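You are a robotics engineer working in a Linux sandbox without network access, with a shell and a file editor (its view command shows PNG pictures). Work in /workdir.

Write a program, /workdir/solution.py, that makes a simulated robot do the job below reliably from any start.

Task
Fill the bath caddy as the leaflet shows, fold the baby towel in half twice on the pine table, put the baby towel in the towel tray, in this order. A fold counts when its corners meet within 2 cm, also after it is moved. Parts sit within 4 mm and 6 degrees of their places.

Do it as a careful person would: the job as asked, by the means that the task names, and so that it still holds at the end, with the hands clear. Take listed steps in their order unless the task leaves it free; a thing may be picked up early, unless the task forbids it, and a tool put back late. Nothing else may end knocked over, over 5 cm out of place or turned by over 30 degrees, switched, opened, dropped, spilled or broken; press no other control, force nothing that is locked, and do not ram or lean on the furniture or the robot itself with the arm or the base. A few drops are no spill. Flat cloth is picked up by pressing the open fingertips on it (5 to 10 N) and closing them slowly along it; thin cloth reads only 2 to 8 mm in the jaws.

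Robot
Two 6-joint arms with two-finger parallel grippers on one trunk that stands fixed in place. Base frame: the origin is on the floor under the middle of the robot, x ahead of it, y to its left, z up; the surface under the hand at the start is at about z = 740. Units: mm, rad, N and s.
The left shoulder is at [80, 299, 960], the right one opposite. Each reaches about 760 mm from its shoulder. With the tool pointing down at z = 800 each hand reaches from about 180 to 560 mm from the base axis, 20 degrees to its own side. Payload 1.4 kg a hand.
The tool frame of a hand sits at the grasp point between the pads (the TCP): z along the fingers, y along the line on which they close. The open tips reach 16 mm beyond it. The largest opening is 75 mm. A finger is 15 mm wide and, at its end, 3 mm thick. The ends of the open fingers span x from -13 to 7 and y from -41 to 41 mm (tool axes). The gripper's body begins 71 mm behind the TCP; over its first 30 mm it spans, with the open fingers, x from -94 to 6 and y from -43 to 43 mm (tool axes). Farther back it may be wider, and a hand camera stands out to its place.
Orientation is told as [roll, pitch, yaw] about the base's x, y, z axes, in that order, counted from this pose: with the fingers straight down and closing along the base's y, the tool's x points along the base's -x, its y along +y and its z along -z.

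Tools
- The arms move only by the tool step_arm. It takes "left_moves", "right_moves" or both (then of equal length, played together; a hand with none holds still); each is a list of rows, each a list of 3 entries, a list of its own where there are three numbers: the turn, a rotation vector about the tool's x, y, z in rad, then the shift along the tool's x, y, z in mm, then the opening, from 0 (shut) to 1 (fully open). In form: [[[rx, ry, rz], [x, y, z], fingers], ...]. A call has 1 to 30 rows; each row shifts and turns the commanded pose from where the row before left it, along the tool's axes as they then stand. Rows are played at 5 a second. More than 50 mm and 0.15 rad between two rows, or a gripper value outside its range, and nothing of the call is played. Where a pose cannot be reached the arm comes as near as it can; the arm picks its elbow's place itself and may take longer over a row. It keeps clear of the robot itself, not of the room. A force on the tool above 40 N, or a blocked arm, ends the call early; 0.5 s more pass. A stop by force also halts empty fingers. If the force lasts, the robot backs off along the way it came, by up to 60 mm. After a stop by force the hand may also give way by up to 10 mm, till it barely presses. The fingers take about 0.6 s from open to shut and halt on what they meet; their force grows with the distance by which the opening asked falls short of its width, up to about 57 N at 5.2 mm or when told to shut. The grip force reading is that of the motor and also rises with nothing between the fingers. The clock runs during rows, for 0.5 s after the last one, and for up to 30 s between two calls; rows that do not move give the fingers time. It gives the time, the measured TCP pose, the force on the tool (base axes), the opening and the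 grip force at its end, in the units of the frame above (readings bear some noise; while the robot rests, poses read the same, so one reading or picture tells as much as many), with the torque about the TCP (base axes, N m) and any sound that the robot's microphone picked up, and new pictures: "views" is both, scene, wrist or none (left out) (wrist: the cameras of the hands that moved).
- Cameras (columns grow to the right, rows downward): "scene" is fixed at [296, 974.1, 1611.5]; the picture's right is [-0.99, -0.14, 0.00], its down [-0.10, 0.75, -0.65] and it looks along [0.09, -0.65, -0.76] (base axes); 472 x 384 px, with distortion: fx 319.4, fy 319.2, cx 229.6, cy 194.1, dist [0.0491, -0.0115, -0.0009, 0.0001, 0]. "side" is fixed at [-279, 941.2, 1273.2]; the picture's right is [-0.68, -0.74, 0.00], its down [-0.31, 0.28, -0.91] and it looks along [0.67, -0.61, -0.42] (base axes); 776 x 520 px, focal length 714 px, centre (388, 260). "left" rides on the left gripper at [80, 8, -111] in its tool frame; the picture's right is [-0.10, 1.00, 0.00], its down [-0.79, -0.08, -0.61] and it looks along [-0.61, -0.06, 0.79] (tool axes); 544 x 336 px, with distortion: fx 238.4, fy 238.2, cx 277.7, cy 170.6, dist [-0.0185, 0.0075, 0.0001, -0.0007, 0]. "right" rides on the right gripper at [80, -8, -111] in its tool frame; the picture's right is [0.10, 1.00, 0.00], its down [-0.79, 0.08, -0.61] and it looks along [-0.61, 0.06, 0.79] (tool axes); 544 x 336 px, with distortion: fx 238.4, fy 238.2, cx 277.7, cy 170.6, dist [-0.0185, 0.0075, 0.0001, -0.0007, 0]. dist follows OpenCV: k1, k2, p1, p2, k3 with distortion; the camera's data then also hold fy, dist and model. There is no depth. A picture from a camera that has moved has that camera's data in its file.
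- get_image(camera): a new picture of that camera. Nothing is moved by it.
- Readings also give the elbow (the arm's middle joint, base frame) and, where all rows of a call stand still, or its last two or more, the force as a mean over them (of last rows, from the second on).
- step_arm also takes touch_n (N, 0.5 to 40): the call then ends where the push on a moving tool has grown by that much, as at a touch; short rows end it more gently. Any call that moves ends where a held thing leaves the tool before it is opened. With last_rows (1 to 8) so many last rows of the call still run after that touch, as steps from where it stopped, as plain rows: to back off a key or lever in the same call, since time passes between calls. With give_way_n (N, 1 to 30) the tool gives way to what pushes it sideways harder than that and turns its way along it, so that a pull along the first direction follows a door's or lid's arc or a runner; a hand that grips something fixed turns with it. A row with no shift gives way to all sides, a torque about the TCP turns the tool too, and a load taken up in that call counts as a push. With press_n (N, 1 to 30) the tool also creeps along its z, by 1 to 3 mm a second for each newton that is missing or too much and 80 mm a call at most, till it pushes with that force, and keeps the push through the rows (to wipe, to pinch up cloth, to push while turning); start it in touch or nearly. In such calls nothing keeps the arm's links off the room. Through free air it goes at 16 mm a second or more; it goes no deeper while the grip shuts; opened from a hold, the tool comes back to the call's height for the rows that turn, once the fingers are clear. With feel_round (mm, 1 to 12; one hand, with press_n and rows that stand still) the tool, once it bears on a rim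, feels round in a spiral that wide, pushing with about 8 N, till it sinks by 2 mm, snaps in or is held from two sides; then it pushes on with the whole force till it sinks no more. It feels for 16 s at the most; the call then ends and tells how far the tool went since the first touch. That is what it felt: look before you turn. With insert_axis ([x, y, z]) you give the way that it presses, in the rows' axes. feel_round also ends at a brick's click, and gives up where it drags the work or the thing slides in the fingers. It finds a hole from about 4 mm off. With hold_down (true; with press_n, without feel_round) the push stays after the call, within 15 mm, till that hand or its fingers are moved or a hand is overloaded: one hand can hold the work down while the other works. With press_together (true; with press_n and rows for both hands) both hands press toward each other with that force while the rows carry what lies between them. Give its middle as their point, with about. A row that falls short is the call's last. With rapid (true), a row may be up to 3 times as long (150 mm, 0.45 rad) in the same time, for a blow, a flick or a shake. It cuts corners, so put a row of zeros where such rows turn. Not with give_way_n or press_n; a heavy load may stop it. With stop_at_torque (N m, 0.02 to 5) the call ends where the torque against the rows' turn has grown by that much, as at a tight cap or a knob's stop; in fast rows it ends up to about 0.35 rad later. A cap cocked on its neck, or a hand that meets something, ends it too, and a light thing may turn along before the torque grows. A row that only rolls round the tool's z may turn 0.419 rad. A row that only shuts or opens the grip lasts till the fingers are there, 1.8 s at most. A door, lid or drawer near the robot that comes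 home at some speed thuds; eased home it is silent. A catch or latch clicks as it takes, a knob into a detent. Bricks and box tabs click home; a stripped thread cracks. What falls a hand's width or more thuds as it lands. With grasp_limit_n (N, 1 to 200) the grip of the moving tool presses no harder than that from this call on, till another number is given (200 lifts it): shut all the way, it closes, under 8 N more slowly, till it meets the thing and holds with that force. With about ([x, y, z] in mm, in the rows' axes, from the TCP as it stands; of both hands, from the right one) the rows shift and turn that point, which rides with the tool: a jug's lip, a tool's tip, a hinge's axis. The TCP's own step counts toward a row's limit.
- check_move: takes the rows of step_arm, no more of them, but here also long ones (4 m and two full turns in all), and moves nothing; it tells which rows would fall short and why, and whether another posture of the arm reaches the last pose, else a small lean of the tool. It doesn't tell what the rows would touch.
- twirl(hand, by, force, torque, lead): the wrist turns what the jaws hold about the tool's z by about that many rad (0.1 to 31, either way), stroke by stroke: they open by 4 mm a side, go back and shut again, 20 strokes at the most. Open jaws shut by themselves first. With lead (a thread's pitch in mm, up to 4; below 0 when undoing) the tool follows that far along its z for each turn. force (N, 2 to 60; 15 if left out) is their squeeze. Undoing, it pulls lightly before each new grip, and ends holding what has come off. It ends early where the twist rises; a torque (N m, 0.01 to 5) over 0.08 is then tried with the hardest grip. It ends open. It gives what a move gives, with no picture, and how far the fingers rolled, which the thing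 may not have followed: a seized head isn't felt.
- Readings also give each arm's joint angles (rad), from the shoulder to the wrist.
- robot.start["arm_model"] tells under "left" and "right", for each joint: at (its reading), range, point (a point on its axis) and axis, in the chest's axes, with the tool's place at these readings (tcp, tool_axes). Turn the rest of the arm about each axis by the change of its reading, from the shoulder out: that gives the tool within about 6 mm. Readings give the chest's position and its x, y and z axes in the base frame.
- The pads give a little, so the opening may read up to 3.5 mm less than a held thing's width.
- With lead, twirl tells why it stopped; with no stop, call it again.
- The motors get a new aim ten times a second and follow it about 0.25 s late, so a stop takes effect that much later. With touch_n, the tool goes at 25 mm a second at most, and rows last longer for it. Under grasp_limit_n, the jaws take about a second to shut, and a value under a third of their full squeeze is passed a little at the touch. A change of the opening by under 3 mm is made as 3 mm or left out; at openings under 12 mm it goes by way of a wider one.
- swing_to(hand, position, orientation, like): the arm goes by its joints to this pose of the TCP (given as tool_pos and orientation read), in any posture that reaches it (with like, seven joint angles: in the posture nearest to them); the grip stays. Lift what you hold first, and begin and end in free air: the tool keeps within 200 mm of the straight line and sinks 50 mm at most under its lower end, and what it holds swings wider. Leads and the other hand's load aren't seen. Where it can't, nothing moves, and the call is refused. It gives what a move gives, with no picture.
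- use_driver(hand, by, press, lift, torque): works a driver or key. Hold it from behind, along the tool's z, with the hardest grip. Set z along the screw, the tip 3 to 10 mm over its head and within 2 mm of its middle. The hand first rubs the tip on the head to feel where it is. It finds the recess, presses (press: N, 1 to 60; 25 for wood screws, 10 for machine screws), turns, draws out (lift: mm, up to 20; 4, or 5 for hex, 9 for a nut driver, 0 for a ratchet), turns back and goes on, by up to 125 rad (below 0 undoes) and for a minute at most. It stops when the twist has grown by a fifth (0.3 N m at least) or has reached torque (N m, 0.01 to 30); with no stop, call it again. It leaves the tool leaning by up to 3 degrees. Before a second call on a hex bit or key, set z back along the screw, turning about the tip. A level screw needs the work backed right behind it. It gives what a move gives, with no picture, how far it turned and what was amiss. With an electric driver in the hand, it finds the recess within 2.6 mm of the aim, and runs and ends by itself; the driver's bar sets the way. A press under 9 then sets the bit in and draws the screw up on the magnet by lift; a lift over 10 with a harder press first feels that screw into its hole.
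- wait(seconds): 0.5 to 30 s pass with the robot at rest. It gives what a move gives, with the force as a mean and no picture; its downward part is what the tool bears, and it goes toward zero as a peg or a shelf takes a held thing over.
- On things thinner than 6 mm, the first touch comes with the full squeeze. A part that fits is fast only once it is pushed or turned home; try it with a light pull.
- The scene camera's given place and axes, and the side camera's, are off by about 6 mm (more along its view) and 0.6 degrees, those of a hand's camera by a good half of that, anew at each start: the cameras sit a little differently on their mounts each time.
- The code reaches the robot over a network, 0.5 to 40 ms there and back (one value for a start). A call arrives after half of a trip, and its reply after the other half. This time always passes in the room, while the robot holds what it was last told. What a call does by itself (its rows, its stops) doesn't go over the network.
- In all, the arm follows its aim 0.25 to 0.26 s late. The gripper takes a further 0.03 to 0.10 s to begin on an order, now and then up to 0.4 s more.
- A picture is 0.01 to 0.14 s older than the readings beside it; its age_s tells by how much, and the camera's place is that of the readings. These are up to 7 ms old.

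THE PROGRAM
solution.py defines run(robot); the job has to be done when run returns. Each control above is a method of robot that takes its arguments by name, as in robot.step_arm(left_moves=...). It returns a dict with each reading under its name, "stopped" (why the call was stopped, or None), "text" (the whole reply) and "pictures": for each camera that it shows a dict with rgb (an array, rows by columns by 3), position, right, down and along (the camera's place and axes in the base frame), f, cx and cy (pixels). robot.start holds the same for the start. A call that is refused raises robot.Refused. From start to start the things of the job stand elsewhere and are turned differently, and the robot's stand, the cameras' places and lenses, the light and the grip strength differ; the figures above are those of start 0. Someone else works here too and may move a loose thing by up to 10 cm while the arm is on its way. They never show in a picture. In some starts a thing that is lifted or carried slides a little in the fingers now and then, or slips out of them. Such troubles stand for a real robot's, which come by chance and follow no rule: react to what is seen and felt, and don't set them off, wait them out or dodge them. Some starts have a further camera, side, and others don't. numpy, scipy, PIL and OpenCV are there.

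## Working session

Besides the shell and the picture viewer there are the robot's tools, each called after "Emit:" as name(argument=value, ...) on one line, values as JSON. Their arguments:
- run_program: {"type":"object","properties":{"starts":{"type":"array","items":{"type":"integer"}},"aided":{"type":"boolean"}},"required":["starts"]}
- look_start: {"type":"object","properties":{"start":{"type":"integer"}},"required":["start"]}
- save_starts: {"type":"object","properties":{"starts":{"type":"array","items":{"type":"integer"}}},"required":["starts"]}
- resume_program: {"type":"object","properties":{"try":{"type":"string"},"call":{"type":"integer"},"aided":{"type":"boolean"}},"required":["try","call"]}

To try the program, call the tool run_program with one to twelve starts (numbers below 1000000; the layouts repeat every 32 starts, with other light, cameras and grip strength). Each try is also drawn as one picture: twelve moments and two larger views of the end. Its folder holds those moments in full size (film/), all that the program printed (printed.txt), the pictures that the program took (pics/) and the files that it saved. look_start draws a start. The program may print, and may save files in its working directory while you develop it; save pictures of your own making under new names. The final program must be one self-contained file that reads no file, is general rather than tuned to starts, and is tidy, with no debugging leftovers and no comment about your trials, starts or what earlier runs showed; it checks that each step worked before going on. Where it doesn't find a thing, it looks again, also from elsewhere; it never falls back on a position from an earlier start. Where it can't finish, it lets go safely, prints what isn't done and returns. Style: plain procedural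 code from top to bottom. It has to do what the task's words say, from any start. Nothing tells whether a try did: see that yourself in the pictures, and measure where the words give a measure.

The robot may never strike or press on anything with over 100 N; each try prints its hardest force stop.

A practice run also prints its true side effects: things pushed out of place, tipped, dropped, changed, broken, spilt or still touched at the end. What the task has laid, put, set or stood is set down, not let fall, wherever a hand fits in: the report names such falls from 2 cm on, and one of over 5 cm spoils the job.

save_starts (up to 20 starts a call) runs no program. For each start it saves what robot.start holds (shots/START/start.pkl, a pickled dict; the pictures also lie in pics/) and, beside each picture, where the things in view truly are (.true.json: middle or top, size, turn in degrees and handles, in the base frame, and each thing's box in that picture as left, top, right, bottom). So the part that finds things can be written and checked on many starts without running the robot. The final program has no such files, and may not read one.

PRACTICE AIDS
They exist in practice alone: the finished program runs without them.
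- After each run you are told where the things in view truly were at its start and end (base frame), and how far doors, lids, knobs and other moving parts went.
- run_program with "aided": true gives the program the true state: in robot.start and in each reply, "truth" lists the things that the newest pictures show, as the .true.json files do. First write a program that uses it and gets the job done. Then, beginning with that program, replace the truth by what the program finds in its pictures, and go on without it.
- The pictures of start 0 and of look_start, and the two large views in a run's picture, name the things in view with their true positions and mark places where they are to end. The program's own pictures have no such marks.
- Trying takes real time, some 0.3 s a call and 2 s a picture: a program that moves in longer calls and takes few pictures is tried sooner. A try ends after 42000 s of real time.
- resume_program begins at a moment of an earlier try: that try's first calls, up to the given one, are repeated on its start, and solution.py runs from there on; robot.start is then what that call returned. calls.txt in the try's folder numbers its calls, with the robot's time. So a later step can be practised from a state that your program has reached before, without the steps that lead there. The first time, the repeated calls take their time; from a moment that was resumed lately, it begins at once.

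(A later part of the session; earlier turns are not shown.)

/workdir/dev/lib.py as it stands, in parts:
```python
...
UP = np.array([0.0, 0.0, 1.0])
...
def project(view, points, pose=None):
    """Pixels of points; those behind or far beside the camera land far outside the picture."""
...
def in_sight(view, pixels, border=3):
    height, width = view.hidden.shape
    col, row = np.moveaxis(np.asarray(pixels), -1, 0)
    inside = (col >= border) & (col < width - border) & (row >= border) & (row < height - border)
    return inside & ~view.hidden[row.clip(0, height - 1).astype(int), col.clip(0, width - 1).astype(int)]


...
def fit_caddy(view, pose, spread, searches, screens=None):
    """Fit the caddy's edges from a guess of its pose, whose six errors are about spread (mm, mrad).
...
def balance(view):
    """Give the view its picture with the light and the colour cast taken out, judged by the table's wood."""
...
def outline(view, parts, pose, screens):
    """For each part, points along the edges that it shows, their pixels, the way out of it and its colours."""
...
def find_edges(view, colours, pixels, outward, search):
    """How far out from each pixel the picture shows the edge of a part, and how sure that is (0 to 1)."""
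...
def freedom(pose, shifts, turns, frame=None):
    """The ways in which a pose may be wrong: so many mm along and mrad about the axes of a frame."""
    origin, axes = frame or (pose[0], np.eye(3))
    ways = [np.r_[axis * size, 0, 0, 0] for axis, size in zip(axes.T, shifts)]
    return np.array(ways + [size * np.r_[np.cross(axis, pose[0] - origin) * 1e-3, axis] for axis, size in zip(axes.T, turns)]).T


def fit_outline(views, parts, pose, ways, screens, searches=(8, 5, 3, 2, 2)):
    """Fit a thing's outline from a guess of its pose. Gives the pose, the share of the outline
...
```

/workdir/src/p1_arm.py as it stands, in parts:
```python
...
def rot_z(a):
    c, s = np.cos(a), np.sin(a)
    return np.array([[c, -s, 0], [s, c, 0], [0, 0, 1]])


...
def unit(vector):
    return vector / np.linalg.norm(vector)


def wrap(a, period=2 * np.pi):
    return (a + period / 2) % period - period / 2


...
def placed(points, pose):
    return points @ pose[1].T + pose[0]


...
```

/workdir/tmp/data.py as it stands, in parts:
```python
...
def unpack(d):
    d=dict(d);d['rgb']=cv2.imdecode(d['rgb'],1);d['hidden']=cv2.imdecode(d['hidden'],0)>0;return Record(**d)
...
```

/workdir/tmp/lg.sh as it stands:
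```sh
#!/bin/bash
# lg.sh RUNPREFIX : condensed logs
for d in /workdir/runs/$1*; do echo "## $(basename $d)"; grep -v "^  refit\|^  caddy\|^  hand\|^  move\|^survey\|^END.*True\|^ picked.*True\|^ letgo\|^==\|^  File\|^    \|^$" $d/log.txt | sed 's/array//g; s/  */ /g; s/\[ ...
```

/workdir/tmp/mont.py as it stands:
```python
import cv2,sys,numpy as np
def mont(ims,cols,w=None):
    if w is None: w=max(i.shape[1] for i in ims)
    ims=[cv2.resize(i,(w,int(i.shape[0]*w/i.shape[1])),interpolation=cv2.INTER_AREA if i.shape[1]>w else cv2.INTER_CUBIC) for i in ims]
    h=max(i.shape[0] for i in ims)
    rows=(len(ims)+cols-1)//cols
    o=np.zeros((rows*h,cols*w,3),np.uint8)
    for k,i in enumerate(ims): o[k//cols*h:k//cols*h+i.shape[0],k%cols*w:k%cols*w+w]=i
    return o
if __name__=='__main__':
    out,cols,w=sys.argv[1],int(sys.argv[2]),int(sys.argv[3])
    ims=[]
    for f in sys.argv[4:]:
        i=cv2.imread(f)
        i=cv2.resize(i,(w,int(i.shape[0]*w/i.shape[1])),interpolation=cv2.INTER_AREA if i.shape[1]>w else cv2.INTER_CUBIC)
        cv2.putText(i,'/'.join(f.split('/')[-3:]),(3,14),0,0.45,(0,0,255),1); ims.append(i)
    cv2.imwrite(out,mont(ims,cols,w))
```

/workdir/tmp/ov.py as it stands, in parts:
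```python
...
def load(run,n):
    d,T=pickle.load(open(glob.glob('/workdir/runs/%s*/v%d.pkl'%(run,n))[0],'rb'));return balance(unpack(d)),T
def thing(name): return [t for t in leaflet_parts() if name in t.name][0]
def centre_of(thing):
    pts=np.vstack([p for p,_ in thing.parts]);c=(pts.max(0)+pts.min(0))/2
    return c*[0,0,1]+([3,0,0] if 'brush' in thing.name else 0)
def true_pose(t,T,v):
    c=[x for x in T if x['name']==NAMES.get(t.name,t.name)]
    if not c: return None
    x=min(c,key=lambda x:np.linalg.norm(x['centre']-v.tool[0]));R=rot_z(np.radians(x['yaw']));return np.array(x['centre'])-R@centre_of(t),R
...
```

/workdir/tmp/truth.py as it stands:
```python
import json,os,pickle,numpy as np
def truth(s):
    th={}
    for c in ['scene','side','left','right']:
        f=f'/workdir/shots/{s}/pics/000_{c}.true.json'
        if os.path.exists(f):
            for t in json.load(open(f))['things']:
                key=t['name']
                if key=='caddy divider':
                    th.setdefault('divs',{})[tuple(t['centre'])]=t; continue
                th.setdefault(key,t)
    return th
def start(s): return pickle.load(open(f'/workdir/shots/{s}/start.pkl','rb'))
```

```bash
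cd /workdir && tmp/lg.sh 049 | grep -v "^PLAN"
```

```text
## 049_start10
 SINK 111 h -2.4 miss [-0.8 0.3 -1. ] [-1.5 -0.2]
 SITS 115 first divider True s0.87 n76 (([-0.6, -1. , -0.3]), 180) TRUE off [0. 0. 0.] yaw 0 tilt 0
 SINK 154 h -2.5 miss [-0.5 -0.3 -0.5] [-1.3 0.1]
 SITS 158 second divider True s0.89 n75 (([-0.1, -1.5, -0.3]), 180) TRUE off [-0. -1. 0.] yaw 0 tilt 0
 SINK 184 h 40.9 miss [0.5 0.2 1. ] [-0.7 -0.8]
 SINK 200 h 16.4 miss [1.1 0.6 0.7] [1.8 0.8]
 SINK 211 h 33.7 miss [-1.3 0. -1.3] [-2.3 -0.1]
 SINK 236 h 0.3 miss [-0.4 1.8 -1.1] [-2. 1.]
 SITS 240 soap True s0.87 n65 (([-0.2, 1.9, -0. ]), 179) TRUE off [0. 2. 0.5] yaw 0 tilt 0
 SLID 260 ['s0.49 n95', 's0.70 n94'] e1,-2,3 t6/1 d [1.2 -0.6 -8.1] [2.3 -106.4 -3.8] w 44.5
 SINK 267 h 5.2 miss [1.2 0.8 0.3] [-2.9 1.3]
 SINK 298 h 30.2 miss [0.6 1. 2. ] [0.5 0.1]
 SINK 320 h 0.0 miss [-0.6 -0.6 -1. ] [-0.7 -0.6]
 SITS 324 cream jar True s0.82 n101 (([0.3, -0.2, -0.1]), -164) TRUE off [1. -1. 0.] yaw 0 tilt 0
 SLID 338 ['s0.54 n82', 's0.64 n81'] e2,2,-2 y0 t4/1 d [-0.2 -0.3 0.9] [-3.7 78.2 5.4] w 21.2
 SLID 342 ['s0.49 n77', 's0.80 n80'] e-2,-6,-8 y1 t14/7 d [-6.6 -0.6 9.6] [1.8 -244.3 -0.6] w 21.2
 SINK 366 h -4.5 miss [-0.8 1.3 -0.6] [-0.5 0.9]
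 SITS 370 duck False s0.87 n71 (([-5. , 0.6, -0.1]), -2) TRUE off [-5. 1. -0.5] yaw -1 tilt 0
 SINK 410 h -0.0 miss [-0.3 1.4 -0.5] [-1.2 -0.4]
 SITS 414 duck True s0.95 n62 (([1.4, 0.2, 0.1]), -1) TRUE off [1. -0. -0.5] yaw -1 tilt 0
 SINK 457 h 31.4 miss [1.3 0.8 -1. ] [-2. -0.5]
 RIM 459 s0.35 n111 before [-0.4 2.4 -2.6] after [0.7 -3.6 -0. ] TRUE off [-0. -3. 31.5] yaw 0 tilt 1
 SLID 462 ['s0.42 n92', 's0.55 n90'] e5,2,-0 t2/2 d [-0.8 -0.3 10.4] [-2.7 -66.1 3.4] w 37.4
 SINK 469 h 31.5 miss [-0.2 -0.2 -1.3] [-3. -0.8]
 RIM 471 s0.43 n107 before [-2.1 2.1 -2.9] after [-0.8 -2.2 -0.1] TRUE off [-1. -3. 33.5] yaw 0 tilt 3
 SINK 479 h 30.0 miss [0.4 -0.9 -0. ] [-2.8 -1.9]
 RIM 481 s0.34 n108 before [-2.7 2.7 -4.4] after [-1.4 -4.1 -1.1] TRUE off [-3. 1. 29.5] yaw 0 tilt 2
 SINK 487 h 37.7 miss [0.2 -0.4 -0.7] [-0.3 -0.5]
 SLID 489 ['s0.38 n107', 's0.49 n110'] e-2,-1,-1 t9/3 d [-0.8 -0.7 13.6] [-3.1 -148.1 0.2] w 36.9
 RIM 489 s0.44 n94 before [-3. 12. -3.1] after [-1.9 8. 0.1] TRUE off [-2. 6. 33.5] yaw 0 tilt 3
 SINK 504 h 16.8 miss [0. 0.2 -1.5] [-3.1 -0.9]
 SINK 522 h 21.0 miss [0.1 0.5 -0.4] [-2.7 -0.4]
 SINK 534 h 21.4 miss [-0.3 -0.3 -0.7] [-2.8 -1.3]
 SINK 543 h 27.7 miss [0.1 0.5 0.5] [-2.3 -0.9]
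 RIM 545 s0.33 n94 before [0.2 2.8 -6.6] after [1.2 -3.5 -2.4] TRUE off [-3. 9. 26.5] yaw 0 tilt 10
 SLID 548 ['s0.34 n94', 's0.47 n104'] e-8,-4,2 t4/13 d [-2.2 -0.4 11.1] [-4.6 -90.8 3. ] w 36.9
 SINK 555 h 29.5 miss [-0.1 0.7 0.5] [-1.7 -0.1]
 RIM 557 s0.38 n99 before [0.8 1.7 -5. ] after [2.2 -2.1 -0.1] TRUE off [-2. 9. 28.5] yaw 0 tilt 16
 SINK 573 h 25.4 miss [-0.1 0.9 0.4] [-2.5 -0. ]
 SINK 583 h 25.0 miss [0.6 -0.8 0. ] [-0.1 -1.2]
 SINK 594 h 25.0 miss [0.1 -0.3 -2.4] [-1.6 -0.9]
 SINK 604 h 24.8 miss [0.1 -0.6 -0.3] [0.7 -0.4]
 SINK 615 h 24.4 miss [-0. 0.8 -0.5] [-0.2 0.4]
RECOVER 616 bath foam bottle the bath foam bottle did not go into its place [564.5 514.7 860.6] [([558.0, 511.0, 841.0], 14)]
1484, in g
<run_path>.Trouble: no way to grip the bath foam bottle was found
 SINK 695 h 26.2 miss [-0. 0.5 0.8] [-1.2 -0.3]
 SINK 711 h 38.9 miss [1.2 2.2 0.6] [-0.6 1.8]
 RIM 713 s0.51 n94 before [2.8 1.4 4.8] after [1.4 5.3 -0. ] TRUE off [3. -2. 40.] yaw 0 tilt 1
 SINK 726 h 29.9 miss [0.5 0.1 0.5] [-1.6 -0.5]
 RIM 728 s0.59 n92 before [-0.4 2.2 -4.5] after [0.5 -0.7 -0. ] TRUE off [1. -5. 36.] yaw 0 tilt 1
 SINK 748 h -0.5 miss [-0.6 0.3 -0.8] [-2.3 0.4]
 SITS 752 shampoo bottle True s0.70 n98 (([0.8, 2.2, -0.2]), 74) TRUE off [1. -0. 0.] yaw 0 tilt 0
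 SINK 790 h 29.4 miss [0.7 0.8 -0.5] [-3. -0.5]
 RIM 792 s0.63 n99 before [-0.2 2.9 -4.2] after [3. -1.3 -0.1] TRUE off [2. -1. 32.] yaw 0 tilt 0
 SLID 795 ['s0.68 n93', 's0.79 n90'] e4,2,-3 t6/0 d [-2.7 -0.2 9.4] [-3.9 -109.8 2.8] w 30.4
 SINK 805 h 29.3 miss [0.8 -0.2 -0.2] [-2.5 -1. ]
 RIM 807 s0.79 n90 before [-0.6 3. -5.4] after [2.7 -1. -0. ] TRUE off [0. 1. 32.] yaw 0 tilt 5
 SINK 831 h 3.1 miss [0.1 -0.3 -0.7] [-1.4 -0.5]
 SITS 835 body milk bottle True s0.78 n88 (([-0.1, 0.6, 0.3]), 107) TRUE off [0. 0. 0.] yaw 0 tilt 0
 SINK 889 h 1.4 miss [-1.9 1.2 -3.6] [-1.1 0.9]
 SITS 893 massage oil bottle True s0.53 n61 (([0.9, 1. , -0. ]), -60) TRUE off [1. -0. 0.] yaw 0 tilt 0
 SINK 934 h -2.5 miss [0.2 -0.1 -1.2] [-1.5 0.5]
 SITS 938 thermometer True s0.52 n54 (([0.6, -3.6, -0.3]), 75) TRUE off [-1. -3. -4.8] yaw 0 tilt 3
 SINK 974 h 0.7 miss [-0.7 -0.7 -0.9] [-0.9 -0.5]
 SITS 978 hairbrush True s0.67 n62 (([-0.4, 1.3, 0.3]), 1) TRUE off [2. -2. 0.1] yaw -1 tilt 3
END bath foam bottle False TRUE off [-74. 108. -49.5] yaw 0 tilt 91
## 049_start34
 SINK 109 h 20.7 miss [1.9 2.2 0.4] [-0.9 1.9]
 RIM 111 s0.93 n44 before [1.2 1.2 -6.6] after [1. -1.5 0. ] TRUE off [1. -0.9 23. ] yaw 0 tilt 0
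 SINK 129 h 3.8 miss [0.3 0.6 -0.3] [-1.2 0. ]
 SITS 133 first divider True s0.90 n43 (([-0.5, -0.5, -0.2]), -180) TRUE off [-0. 0.1 0. ] yaw 0 tilt 0
 SINK 173 h -0.3 miss [0.3 -0.3 -1.5] [-1. -0.2]
 SITS 177 second divider True s1.00 n42 (([-0.6, -1.5, -0.2]), -180) TRUE off [0.1 -1.3 0. ] yaw 0 tilt 0
 SLID 193 ['s0.75 n62', 's0.97 n59'] e6,3,5 y0 t4/0 d [4.3 0.3 -6.3] [-0.7 65.9 9.3] w 35.8
 SINK 216 h 3.7 miss [-0.3 0.8 1.1] [0.1 1.8]
 SITS 220 soap True s0.88 n25 (([-0.1, -0.5, 0.4]), 180) TRUE off [-2. -0.3 0.5] yaw -2 tilt 0
 picked 231 False w 59.8
 SLID 268 ['s0.72 n91', 's0.84 n92'] e1,-0,-0 t1/1 d [0.3 -0.3 5.8] [0.1 -18.2 0.1] w 44.2
 SINK 287 h 0.1 miss [0.1 -0.7 1.1] [0.6 -0.3]
 SITS 291 cream jar True s0.84 n98 (([1.1, -0.5, -0.1]), 119) TRUE off [2. -0.5 0. ] yaw 0 tilt 0
 SINK 333 h 0.4 miss [-0.2 0.8 -0.4] [-0.4 1.1]
 SITS 337 duck True s0.85 n26 (([0.2, -0.4, -0.2]), 0) TRUE off [0. 0. -0.5] yaw -1 tilt 0
 SINK 384 h 0.2 miss [0.5 -1.3 -1. ] [-1.8 -1.8]
 SITS 388 bath foam bottle True s0.84 n97 (([-1.3, -1.7, 0. ]), 75) TRUE off [-1.4 -0.6 -0.5] yaw 0 tilt 0
 SINK 439 h -1.8 miss [-0.5 -0.5 -1.3] [-2.5 -1.2]
 SITS 443 shampoo bottle True s0.93 n96 (([-2.9, 4.5, -0.7]), 120) TRUE off [1.6 0.5 0. ] yaw 0 tilt 0
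 SINK 493 h 18.2 miss [-0.1 0.4 -0.6] [-0.1 -1.8]
 SINK 512 h -1.7 miss [-0.4 -0.2 -1.3] [0. -3.9]
 SITS 516 body milk bottle True s0.91 n91 (([-0.2, -1.5, 0.7]), 149) TRUE off [0.7 -1.6 0. ] yaw 0 tilt 0
 SINK 564 h -2.6 miss [-0.6 0.2 -2.1] [-0.6 0.9]
 SITS 568 massage oil bottle True s0.76 n72 (([-0.5, -0.2, -0.1]), 1) TRUE off [-1.3 -1.7 0. ] yaw 0 tilt 0
 SINK 600 h 11.7 miss [-0.3 0.2 -0.1] [0.1 0.4]
 SINK 622 h -1.1 miss [-1. 0.1 -2. ] [-0.6 0.2]
 SITS 626 thermometer True s0.58 n46 (([1.1, 0.2, 0.1]), 90) TRUE off [0.8 0.1 -4.8] yaw 0 tilt 0
 SINK 658 h 34.0 miss [2.9 0. 0.5] [3.7 -0.5]
 RIM 660 s0.52 n71 before [-0.1 -1.4 -0.1] after [0.6 -1.5 -0. ] TRUE off [0.4 -2.9 34.1] yaw 0 tilt 3
 SINK 673 h 17.7 miss [-0. -0.5 -0.1] [0.1 -1.6]
 SINK 681 h 31.1 miss [-0.1 -0.8 0.1] [-0.5 -2. ]
 RIM 683 s0.48 n81 before [-1.8 -0.4 -2.9] after [-1.4 -1.4 -0. ] TRUE off [-1.6 -1.9 31.1] yaw 0 tilt 3
 SINK 695 h 32.2 miss [0.6 0.3 1.3] [0.1 -1. ]
 RIM 697 s0.38 n73 before [-1.6 -0.7 -1.7] after [-1.6 -1.8 -0. ] TRUE off [-1.7 -0.9 29.1] yaw 0 tilt 3
 SINK 716 h 4.9 miss [0.4 -0.4 -0.2] [0.6 -2.6]
 SITS 720 hairbrush True s0.59 n60 (([0.2, 1.7, 0.2]), 2) TRUE off [0.3 0.1 0.1] yaw 0 tilt 0
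## 049_start35
 SINK 102 h 16.4 miss [0.4 0.7 1.2] [-0.6 0.7]
 SINK 111 h 33.7 miss [-0.6 0.4 -0.5] [-2.3 0.3]
 RIM 113 s0.96 n50 before [-0.4 1.6 -0.6] after [-0.6 1.3 0. ] TRUE off [-0. -0.1 35. ] yaw 0 tilt 1
 SINK 121 h 36.2 miss [0.3 0.8 0.6] [-1.2 0.9]
 RIM 123 s0.96 n50 before [0.7 0.5 1.5] after [0.8 0.9 0. ] TRUE off [0.9 -1.1 37. ] yaw 0 tilt 0
 SINK 131 h 30.6 miss [-0.1 0.7 -0.6] [-1.4 0.4]
 RIM 133 s0.94 n51 before [0.7 1. -3.9] after [0.4 -0.4 -0. ] TRUE off [0.9 -1.1 33. ] yaw 0 tilt 0
 SINK 140 h 33.4 miss [-0.5 -0.5 0.3] [-2.2 -0.1]
 RIM 142 s0.96 n50 before [-0.2 1.5 -0.5] after [-0.4 1.4 -0. ] TRUE off [-0. 0.9 32. ] yaw 0 tilt 1
 SINK 161 h 1.7 miss [-0.4 0.1 -1.9] [-1.3 -0.2]
 SITS 165 first divider True s0.91 n78 (([0.4, -0.9, 0.1]), -180) TRUE off [1. -0.1 0. ] yaw 0 tilt 0
 SINK 203 h -0.4 miss [0.5 0.5 -0.1] [-0.8 -0. ]
 SITS 207 second divider True s0.93 n78 (([0.6, -1.5, 0.2]), -180) TRUE off [1. -0.8 0. ] yaw 0 tilt 0
 SINK 247 h -0.6 miss [0.2 1. -0. ] [-0.3 1.3]
 SITS 251 soap True s0.92 n59 (([1., 0., 0.]), 0) TRUE off [0.9 0.2 0.5] yaw 0 tilt 0
 SLID 270 ['s0.61 n134', 's0.71 n133'] e1,-2,-1 t1/1 d [5.3 0. -1.6] [4.9 -8.4 -4. ] w 44.6
 SINK 293 h 0.6 miss [0.9 -0.9 1.1] [-1.6 0.3]
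 SITS 297 cream jar True s0.86 n65 (([-0.3, 1.7, 0.8]), 15) TRUE off [-1. 1.6 0. ] yaw 0 tilt 0
 picked 305 False w 51.5
 picked 334 False w 51.5
 picked 363 False w 51.5
 picked 389 False w 51.5
Traceback (most recent call last):
<run_path>.Trouble: the duck is not in its place
 SINK 436 h 33.8 miss [0.4 -0.3 -0.7] [-0.4 0.2]
 RIM 438 s0.46 n158 before [-0.2 0.9 -0.4] after [-1.3 0.7 -0.1] TRUE off [1.4 0.5 33.5] yaw 0 tilt 1
 SLID 441 ['s0.49 n95', 's0.64 n94'] e6,2,-3 t3/1 d [-0.8 -1. 4.5] [6.5 47.2 -4. ] w 37.3
 SINK 453 h 34.2 miss [0.1 0.5 -0.5] [-1. 0.3]
 RIM 455 s0.66 n98 before [0.5 2. 0.5] after [0.6 1.9 -0. ] TRUE off [1.2 -3.5 37.5] yaw 0 tilt 3
 SINK 463 h 31.3 miss [0.4 0.6 -0.1] [-0.8 0.4]
 RIM 465 s0.58 n104 before [0.9 1.4 -2.8] after [0.8 0.2 -0.1] TRUE off [1.1 -5.5 34.5] yaw 0 tilt 3
 SINK 485 h 5.2 miss [0.4 -0.8 -0.2] [-1.2 -0.1]
 SITS 489 bath foam bottle True s0.64 n92 (([-0.5, 1.6, -0.3]), 60) TRUE off [0.4 0.5 -0.5] yaw 0 tilt 0
 SINK 527 h 32.7 miss [-0.2 0.8 1. ] [-1.2 1.1]
 SLID 529 ['s0.48 n93', 's0.81 n83'] e7,12,12 t1/0 d [-13.9 -0.8 -5. ] [0.6 -13.8 -0.4] w 33.3
 RIM 529 s0.70 n86 before [-6. 6.9 11.8] after [-11.5 11. 6.4] TRUE off [3.4 -0.5 34. ] yaw 0 tilt 0
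 SLID 532 ['s0.66 n85', 's0.77 n87'] e9,13,12 t3/0 d [3.2 1. -8.7] [-8.2 55.1 9. ] w 33.3
 SINK 542 h 45.1 miss [-1. 0.4 -6.7] [-2.3 -1. ]
 SINK 555 h 43.3 miss [0.1 -1. -4.4] [-0.3 -1. ]
 SINK 572 h 42.0 miss [4.4 1.2 -3.3] [4.1 1.2]
 SLID 575 ['s0.59 n83', 's0.82 n83'] e10,16,12 t10/7 d [4.9 0.3 -11.1] [-3.8 195.2 6.7] w 33.0
 SINK 589 h 48.4 miss [-3.7 2.7 -9.8] [-5.2 1. ]
 SINK 606 h 47.7 miss [-7.2 -1.2 -9.1] [-7.6 -1.7]
 SLID 609 ['s0.59 n85', 's0.78 n82'] e9,17,17 t13/10 d [5.5 -0.5 -10.6] [3.8 226.4 -9.4] w 33.0
 SINK 623 h 51.1 miss [-5. -1.5 -12.7] [-6.4 -3.1]
 SINK 640 h 51.1 miss [-5.5 -0.9 -12.7] [-6.6 -2.8]
 SINK 657 h 51.2 miss [-5.2 -1.2 -12.8] [-6.2 -2.9]
 SLID 660 ['s0.34 n94', 's0.64 n92'] e8,14,21 t8/8 d [2.4 0.1 -12.1] [-0.2 191.6 -0.5] w 33.0
 SINK 674 h 54.9 miss [-7.1 -2.3 -16.2] [-7.2 -2.9]
 SINK 691 h 54.7 miss [-6.6 -2.2 -16. ] [-7.5 -3.4]
 SINK 708 h 54.6 miss [-7.1 -1.9 -15.9] [-7.8 -3.4]
 SINK 725 h 54.4 miss [-5.5 -2. -16. ] [-6.8 -3.8]
 SINK 742 h 54.8 miss [-6.2 -1.6 -16.2] [-7. -3.5]
RECOVER 743 shampoo bottle the shampoo bottle did not go into its place [562.2 263.2 847.6] [([562.0, 261.0, 838.0], 11)]
Traceback (most recent call last):
<run_path>.Trouble: the shampoo bottle was not found
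 SLID 805 ['s0.65 n92', 's0.77 n82'] e4,10,-5 t5/1 d [-0.5 0.1 4.8] [-0.3 68.9 -1.3] w 31.0
 SINK 827 h 27.4 miss [0.4 0. 0.7] [-2.8 0.7]
 RIM 829 s0.39 n105 before [0.9 5.1 -6.2] after [-1.2 -2.4 -0. ] TRUE off [-1.8 -6.3 32. ] yaw 0 tilt 5
 SLID 832 ['s0.48 n103', 's0.74 n96'] e9,-0,-4 t0/3 d [-2.1 -0.8 7.4] [-2.3 -4.4 -0.3] w 31.0
 SINK 853 h -2.9 miss [-0.2 0.3 -1.8] [-4.9 1. ]
 SITS 857 body milk bottle True s0.66 n84 (([-0.4, 0.8, -0.1]), 28) TRUE off [-0.6 0.7 0. ] yaw 0 tilt 0
 SINK 900 h -1.2 miss [-0.4 -0.5 -1.1] [-1.8 -0.4]
 SITS 904 massage oil bottle True s0.68 n77 (([-0.4, 0.5, -0.3]), 30) TRUE off [-0.6 -0.3 0. ] yaw 0 tilt 0
 SINK 936 h 32.3 miss [0.8 -0.2 2.1] [-1.1 0.5]
 RIM 938 s0.90 n54 before [0.9 1.5 -2.3] after [0.7 -1.1 -0. ] TRUE off [1.5 2.9 26.2] yaw 0 tilt 1
 SINK 950 h 36.8 miss [0.5 0.6 -0.1] [-1.3 1.6]
 RIM 952 s1.00 n47 before [2. 2.4 2.8] after [2.2 5.6 0.1] TRUE off [2.6 5.9 29.2] yaw 0 tilt 0
 SINK 971 h 1.4 miss [-0.3 0.4 -1.6] [0.6 -1. ]
 SITS 975 thermometer True s0.72 n62 (([0.8, 0.6, 0.2]), 179) TRUE off [1.4 0.9 -4.8] yaw 0 tilt 0
 SLID 987 ['s0.55 n86', 's0.70 n91'] e1,0,-1 y1 t7/2 d [7.1 -2.4 -1.9] [22.9 130.5 -19.8] w 17.2
 SINK 1010 h 33.3 miss [-0.1 0.9 -0.6] [-0.2 0.8]
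 RIM 1012 s0.45 n84 before [0.9 -0.1 -0.4] after [1.1 -0.3 -0. ] TRUE off [0.8 -0.2 33.1] yaw -1 tilt 7
 SINK 1020 h 36.4 miss [-0.1 0. 0.5] [-1.6 -0.2]
 RIM 1022 s0.42 n88 before [1.5 1.8 1.6] after [1. 3.2 0. ] TRUE off [1. 3.8 34.1] yaw -2 tilt 11
 SINK 1031 h 33.8 miss [0.2 -0.2 -0.3] [-1. 0.6]
 SLID 1033 ['s0.41 n80', 's0.57 n68'] e7,0,-2 y2 t15/11 d [-19.9 -0.5 8.4] [2.9 -257.2 -1.9] w 16.8
 RIM 1033 s0.57 n67 before [2.2 23.5 0.6] after [2.3 24. 0.1] TRUE off [0.9 2.8 34.1] yaw -2 tilt 11
 SINK 1047 h 31.1 miss [0.8 0.4 2.9] [1.5 0.8]
 RIM 1049 s0.56 n67 before [0.5 -1.4 -2.1] after [0.7 -3.1 -0. ] TRUE off [-0.4 -6.2 34.1] yaw -1 tilt 3
 SINK 1057 h 33.5 miss [0.4 -0.2 1.3] [1.5 -0.6]
 RIM 1059 s0.56 n66 before [0.4 -1.1 0.1] after [0.6 -1.2 -0. ] TRUE off [-0.3 -3.2 34.1] yaw -1 tilt 4
 SINK 1068 h 33.1 miss [0.8 0.3 0.2] [1.7 -0.1]
 RIM 1070 s0.53 n66 before [0.1 -0.9 0. ] after [0.1 -0.8 -0. ] TRUE off [-0.3 -3.2 34.1] yaw -1 tilt 4
 SINK 1079 h 33.7 miss [0.4 -0.3 -1.9] [0.2 0.1]
 RIM 1081 s0.51 n66 before [-0.2 1.2 -0.1] after [-0.1 1.3 0. ] TRUE off [-0.2 -1.2 34.1] yaw -1 tilt 3
 SINK 1090 h 33.5 miss [-0.7 0.4 -1.1] [0. -0.4]
 RIM 1092 s0.54 n66 before [-0.1 -0.2 -0.2] after [-0.2 -0.4 -0. ] TRUE off [-0.3 -3.2 34.1] yaw -1 tilt 4
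 SINK 1102 h 33.4 miss [0.3 0.6 -0. ] [0.5 0.7]
 RIM 1104 s0.57 n67 before [0.6 0.2 -0.3] after [0.7 -0. 0. ] TRUE off [0.8 -2.2 34.1] yaw -1 tilt 4
 SINK 1113 h 33.3 miss [0.6 0.2 0. ] [1.2 -0.3]
 RIM 1115 s0.54 n65 before [0.2 -1. 0.3] after [0.1 -0.6 -0. ] TRUE off [-0.2 -2.2 34.1] yaw -1 tilt 4
 SINK 1124 h 33.7 miss [0.4 0.7 1.1] [0.9 0.2]
 RIM 1126 s0.56 n66 before [0.1 -0.9 0.4] after [0.1 -0.6 -0. ] TRUE off [-0.3 -3.2 34.1] yaw -1 tilt 4
 SINK 1138 h 33.2 miss [-0.4 0.1 -0.2] [0.1 0.3]
 RIM 1140 s0.53 n68 before [0.7 0.1 -0.4] after [0.7 -0.2 -0. ] TRUE off [0.7 -3.2 34.1] yaw -1 tilt 4
 SINK 1154 h 33.0 miss [0.2 1. 1.6] [-0.1 1.3]
 RIM 1156 s0.54 n68 before [1.6 0.8 -0.1] after [1.6 0.6 0. ] TRUE off [0.8 -1.2 34.1] yaw -1 tilt 4
 SINK 1166 h 33.3 miss [-0.2 -0.9 2.8] [0.8 -0.8]
 RIM 1168 s0.54 n66 before [0.1 -0.6 0.1] after [0.1 -0.2 0. ] TRUE off [-0.2 -2.2 34.1] yaw -1 tilt 4
RECOVER 1169 hairbrush the hairbrush did not go into its place [493.1 98.5 894.7] [([491.0, 101.0, 846.0], 4)]
Traceback (most recent call last):
<run_path>.Trouble: the hairbrush was not found
END duck False TRUE off [-320.6 -40.9 -6.5] yaw -150 tilt 0
END shampoo bottle False TRUE off [-16.6 0.2 23. ] yaw 0 tilt 26
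END hairbrush False TRUE off [1. 33.8 15.1] yaw 11 tilt 40
```

```bash
cd /workdir/tmp && cat > ov2.py <<'E'
from ov import *
def true_caddy(T):
    c=[t for t in T if t['name']=='bath caddy'][0];return np.array([*c['centre'][:2],740.]),rot_z(np.radians(c['yaw']))
def fixed(run,n):
    "view with its pose corrected on the caddy"
    v,T=load(run,n)
    try: cad=true_caddy(T)
    except IndexError: return v,T,0
    (pc,Rc),sh,k,_=fit_caddy(v,cad,[5,5,4,8,8,20],(12,8,6,4,2,2))
    if k>40:
        M=cad[1]@Rc.T;f=lambda p,R:(cad[0]+M@(p-pc),M@R);v.tool=f(*v.tool);v.p,v.R=f(v.p,v.R)
    return v,T,k
if __name__=='__main__':
    ims=[]
    for a in sys.argv[1:]:
        run,n,name=a.split(':');v,T,k=fixed('049_start'+run if len(run)<3 else run,int(n));t=thing(name);p=true_pose(t,T,v)
        f=fit_outline([v],t.parts,p,freedom(p,[1,1,1],[40,40,20],(placed(centre_of(t),p),np.eye(3))),None,(5,3,2,2))
        print(a,k,placed(centre_of(t),f[0])-placed(centre_of(t),p),f[1:])
        im=cv2.resize(v.rgb[...,::-1],None,fx=2,fy=2,interpolation=cv2.INTER_CUBIC)
        for pts,px,out,c in outline(v,t.parts,f[0],None):
            if len(px):
                found,sure=find_edges(v,c,px,out,2)
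                for q,g,s in zip(px,found,sure): cv2.circle(im,np.int32((q+.5)*2-.5).tolist(),1,(0,255,0) if abs(g)<1.1 and s>.3 else (0,0,255),-1)
        ims.append(im[:,300:780])
    cv2.imwrite('/workdir/tmp/a.png',mont(ims,4))
E
python3 ov2.py 10:459:foam 10:792:milk 35:529:sham 35:805:milk 10:260:jar 10:342:duck 35:987:brush 35:1070:brush
```

```text
10:459:foam 60 [ 0.69 -1.15  0.22] (np.float64(0.3941768546710196), 92)
10:792:milk 115 [ 1.13 -0.19 -0.2 ] (np.float64(0.7869587764143944), 82)
35:529:sham 81 [-0.18  0.71 -0.03] (np.float64(0.6059163046690325), 96)
35:805:milk 0 [0.18 1.2  0.41] (np.float64(0.4865779395969141), 84)
10:260:jar 210 [-1.66  0.7   0.93] (np.float64(0.6346148976369907), 95)
10:342:duck 108 [ 1.15 -0.26 -0.41] (np.float64(0.5748845674097538), 78)
35:987:brush 110 [ 0.61 -1.41  0.41] (np.float64(0.5459634271469921), 83)
35:1070:brush 121 [ 0.31 -0.28  0.3 ] (np.float64(0.48142162169818853), 82)
```

View /workdir/tmp/a.png

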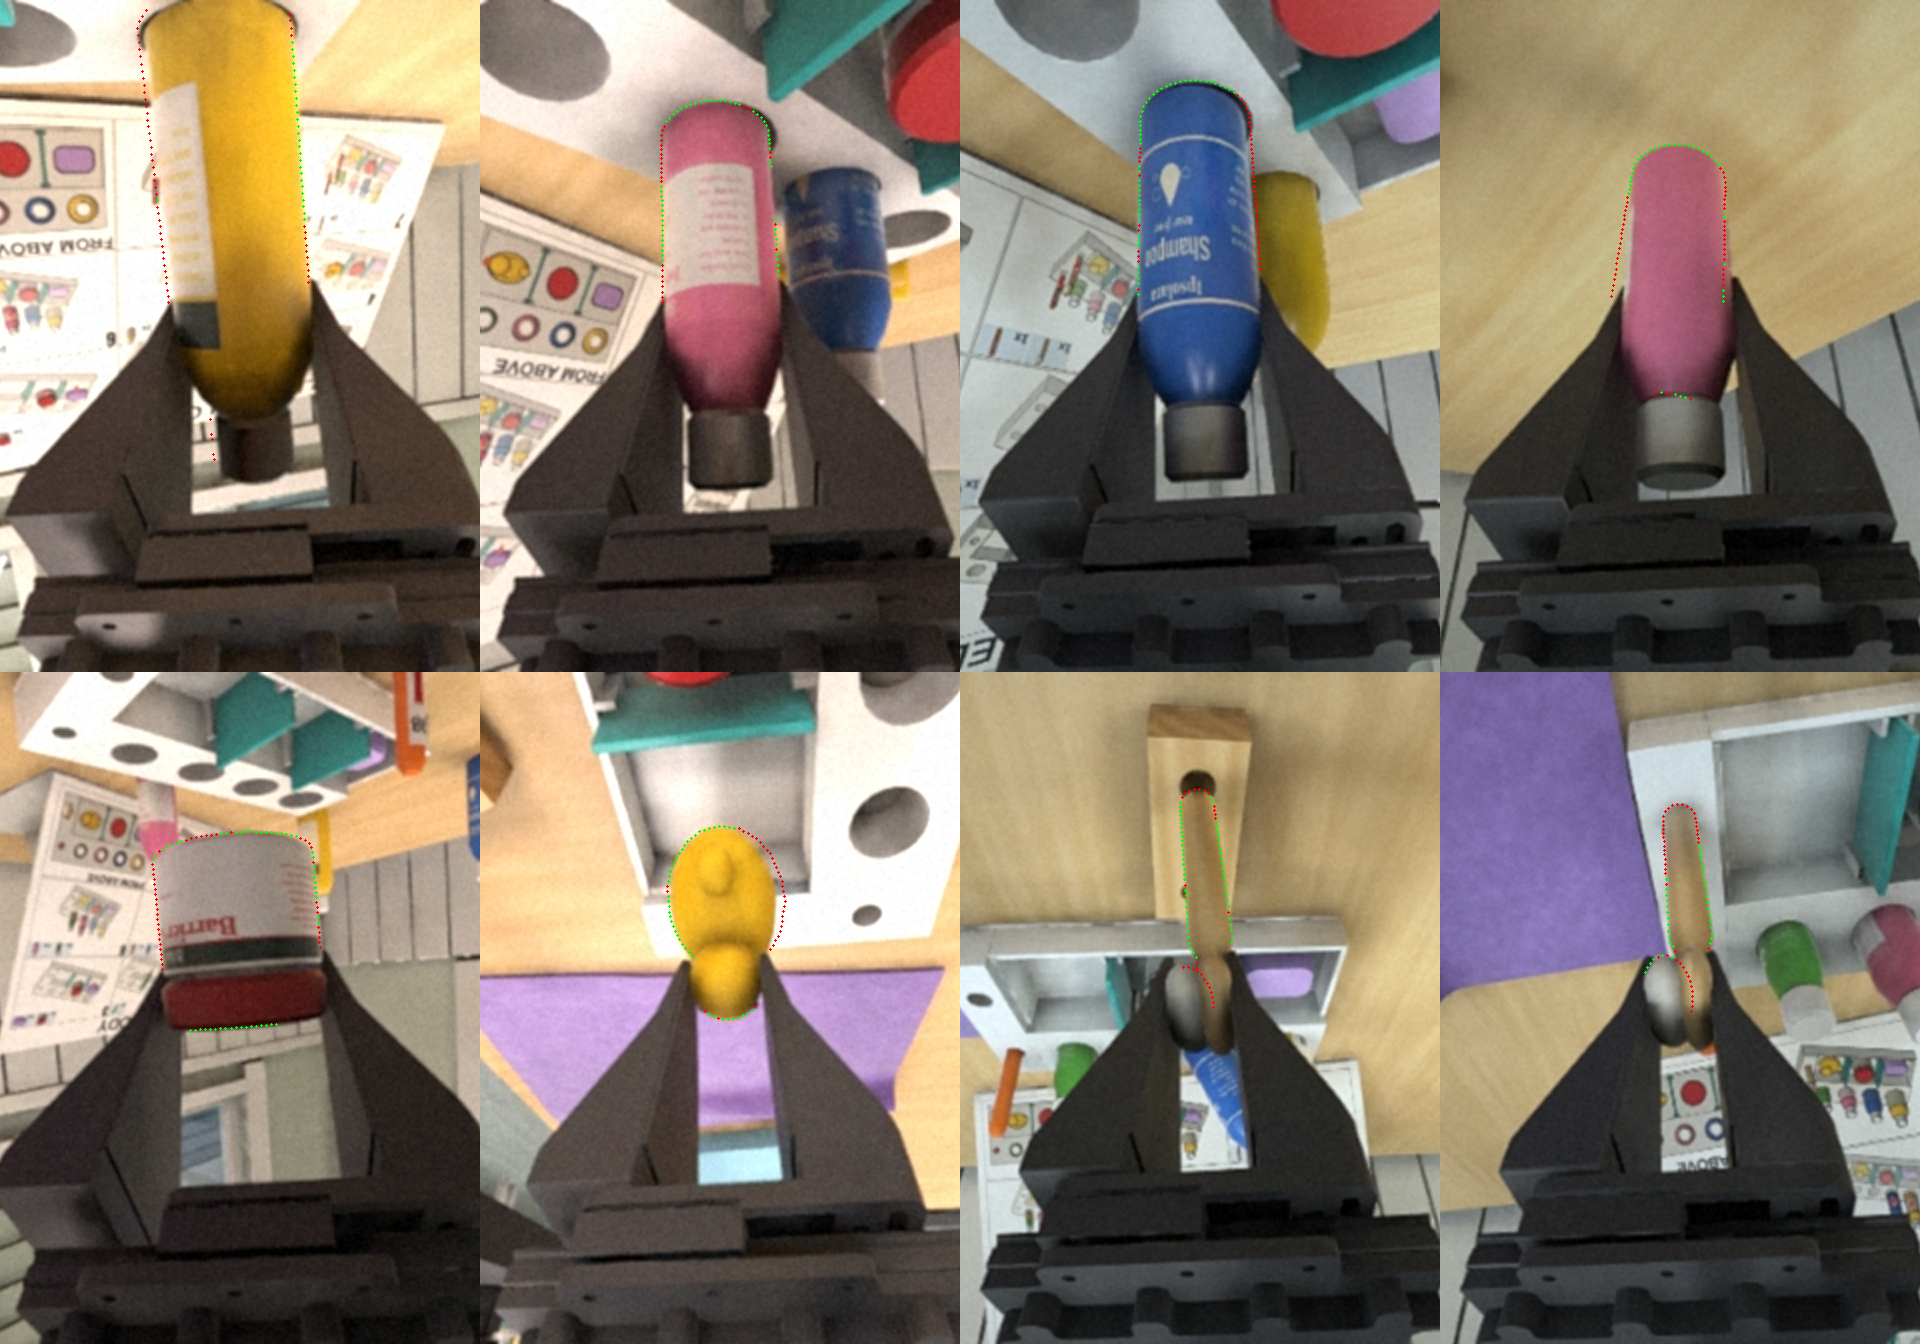

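```bash
cd /workdir/tmp && cat > sh1.py <<'E'
from ov2 import *
def views(pat):
    for f in sorted(glob.glob('/workdir/runs/%s/v*.pkl'%pat)):
        d,T=pickle.load(open(f,'rb'));yield f.split('/')[-2],int(f.split('/v')[-1][:-4]),d,T
if __name__=='__main__':
  ims=[]
  for name in('foam','sham','milk','massage'):
    t=thing(name);h=t.solids[2][6];r=t.solids[0][2];got=[];seen=set()
    for run,n,d,T in views('04[79]_*'):
        x=[x for x in T if x['name']==t.name]
        if not x or x[0]['tilt']>0 or x[0]['foot_top_z'][0]>741: continue
        x=x[0];c=np.array(x['centre']);dist=np.linalg.norm(c-d['p'])
        if dist>250: continue
        v=balance(unpack(d));p=true_pose(t,T,v)
        if not in_sight(v,project(v,p[0]),40)[0]: continue
        f=fit_outline([v],t.parts,p,freedom(p,[7,7,.2],[1,1,1]),None,(12,8,5,3,2,2));p=f[0]
        dv=v.p-p[0];el=np.arctan2(dv[2],np.hypot(*dv[:2]));dv[2]=0;dv=unit(dv);s=np.cross(UP,dv);W=[]
        for z in (8,12,16,20,30,40):
            e=[]
            for sg in(1,-1):
                q=p[0]+z*UP;D=np.linalg.norm((v.p-q)[:2]);a=np.arccos(r/D);u=np.cos(a)*dv+sg*np.sin(a)*s
                px=project(v,q+r*u);al=project(v,q+r*u+UP)-px;o=al[:,::-1]*[1,-1];o/=np.linalg.norm(o);k=((project(v,q+(r+1)*u)-px)*o).sum();o*=np.sign(k)
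                g,sure=find_edges(v,t.parts[0][1],px,o,5);e.append(g[0]/abs(k) if sure[0]>.4 and in_sight(v,px)[0] else np.nan)
            W.append(r+np.mean(e))
        if np.isfinite(W).sum()>=3: got.append((run[-2:],round(np.degrees(wrap(np.arctan2(dv[1],dv[0])-np.radians(x['yaw']),np.pi))),round(np.degrees(el)),round(np.nanmedian(W),2)))
    print(name,r,x[0]['size'] if isinstance(x,list) and x else '',' '.join('%s/%d/%d:%.1f'%g for g in got[:24]))
E
python3 sh1.py 2>&1 | grep -v Warn; python3 -c "
from data import *
T=truth(10)
for k,t in T.items():
    if k!='divs' and 'size' in t: print(k,t['size'],end='; ')"
```

```text
foam 20 [40.0, 40.0, 125.0] 10/-42/21:21.1 35/72/55:18.4 35/74/53:19.0 35/35/57:20.3 35/35/54:20.4 35/34/53:19.7
sham 18.5 [37.0, 37.0, 118.0] 34/-77/40:18.6 34/83/44:18.5 35/79/44:17.9 35/70/43:17.1
milk 17 [34.0, 34.0, 108.0] 10/-5/40:17.2 34/-16/44:17.0 34/-19/42:16.9 10/23/51:15.1 10/23/52:15.0 10/23/53:14.7 10/-5/40:17.4 10/-5/40:17.0 10/-5/40:17.1 10/-5/39:16.7 10/-5/41:16.5 34/-32/41:16.2
massage 15 [30.0, 30.0, 98.0] 34/54/60:13.4 34/48/56:13.1 34/67/60:13.8 34/68/62:13.9 35/-6/57:14.2 35/-6/52:14.3 35/-17/50:14.7 10/-15/50:14.6 34/59/62:13.8 34/59/59:13.7 34/67/60:13.9 34/68/62:13.9 35/-1/47:14.3 35/-14/45:14.7
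bath caddy [266.0, 142.0, 40.0]; bath foam bottle [40.0, 40.0, 125.0]; shampoo bottle [37.0, 37.0, 118.0]; body milk bottle [34.0, 34.0, 108.0]; massage oil bottle [30.0, 30.0, 98.0]; baby soap [52.0, 36.0, 24.0]; cream jar [46.0, 46.0, 47.0]; little duck [51.0, 38.0, 49.0]; baby hairbrush [20.0, 28.0, 120.0]; bath thermometer [13.0, 13.0, 104.0]; pine table [1380.0, 780.0]; towel tray [176.0, 216.0]; brush block [44.0, 104.0, 32.0]; 
```

```bash
cd /workdir/tmp && cat > sh2.py <<'E'
from sh1 import *
ims=[]
for name in('foam','sham','milk','massage'):
    t=thing(name);r=t.solids[0][2];C=[]
    for run,n,d,T in views('04[79]_*'):
        x=[x for x in T if x['name']==t.name]
        if not x or x[0]['tilt']>0 or x[0]['foot_top_z'][0]>741: continue
        x=x[0];c=np.array(x['centre']);dist=np.linalg.norm(c-d['p']);el=np.degrees(np.arcsin((d['p'][2]-c[2])/dist))
        if dist<230: C.append((el,run,n))
    C.sort()
    for el,run,n in (C[0],C[len(C)//3],C[-1]):
        v,T=load(run,n);p=true_pose(t,T,v);f=fit_outline([v],t.parts,p,freedom(p,[7,7,.2],[1,1,1]),None,(12,8,5,3,2,2));p=f[0]
        px=project(v,placed(t.points,p));c=(px.max(0)+px.min(0))/2;z=min(5,560/np.ptp(px[:,1]));
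        M=np.array([[z,0,150-z*c[0]],[0,z,300-z*c[1]]]);im=cv2.warpAffine(v.rgb[...,::-1].copy(),M,(300,600),flags=cv2.INTER_CUBIC)
        for pts,q,out,col in outline(v,t.parts,p,None):
            for a in q: cv2.circle(im,np.int32(M@[*a,1]).tolist(),1,(0,0,255),-1)
        cv2.putText(im,'%s %d el%d'%(run[-2:],n,el),(5,15),0,.5,(0,0,0));ims.append(im)
cv2.imwrite('a.png',mont(ims,6))
E
python3 sh2.py
```

```text
/workdir/tmp/sh2.py:13: RuntimeWarning: divide by zero encountered in scalar divide
  px=project(v,placed(t.points,p));c=(px.max(0)+px.min(0))/2;z=min(5,560/np.ptp(px[:,1]));
```

View /workdir/tmp/a.png

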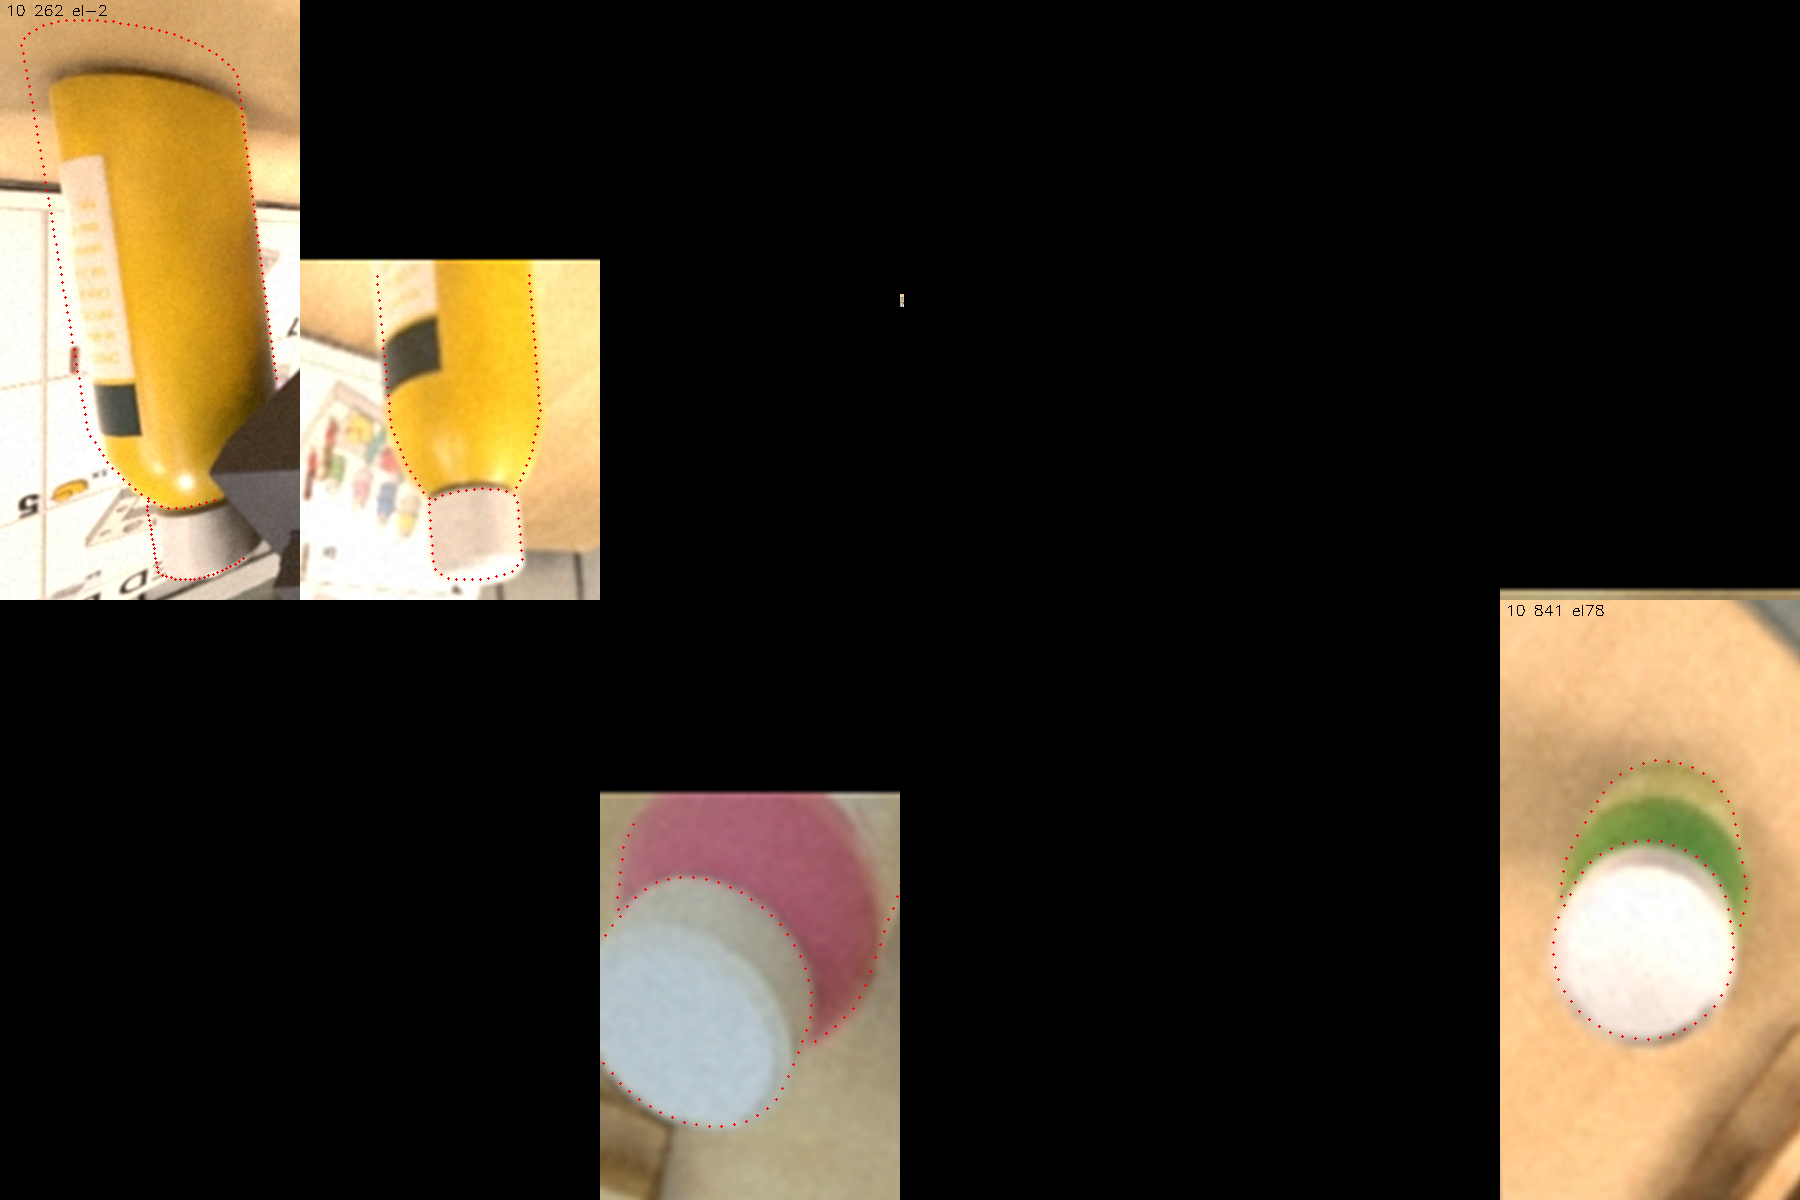

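```bash
cd /workdir/tmp && sed -i 's/        if dist<230: C.append((el,run,n))/        if dist<240 and el>15:\n            v=unpack(d)\n            if in_sight(v,project(v,np.array([c*[1,1,0]+[0,0,740]])),40).all(): C.append((el,run,n))/; s/(C\[0\],C\[len(C)\/\/3\],C\[-1\])/(C[0],C[len(C)\/\/3],C[2*len(C)\/\/3])/' sh2.py && python3 sh2.py
```

```text
(no output)
```

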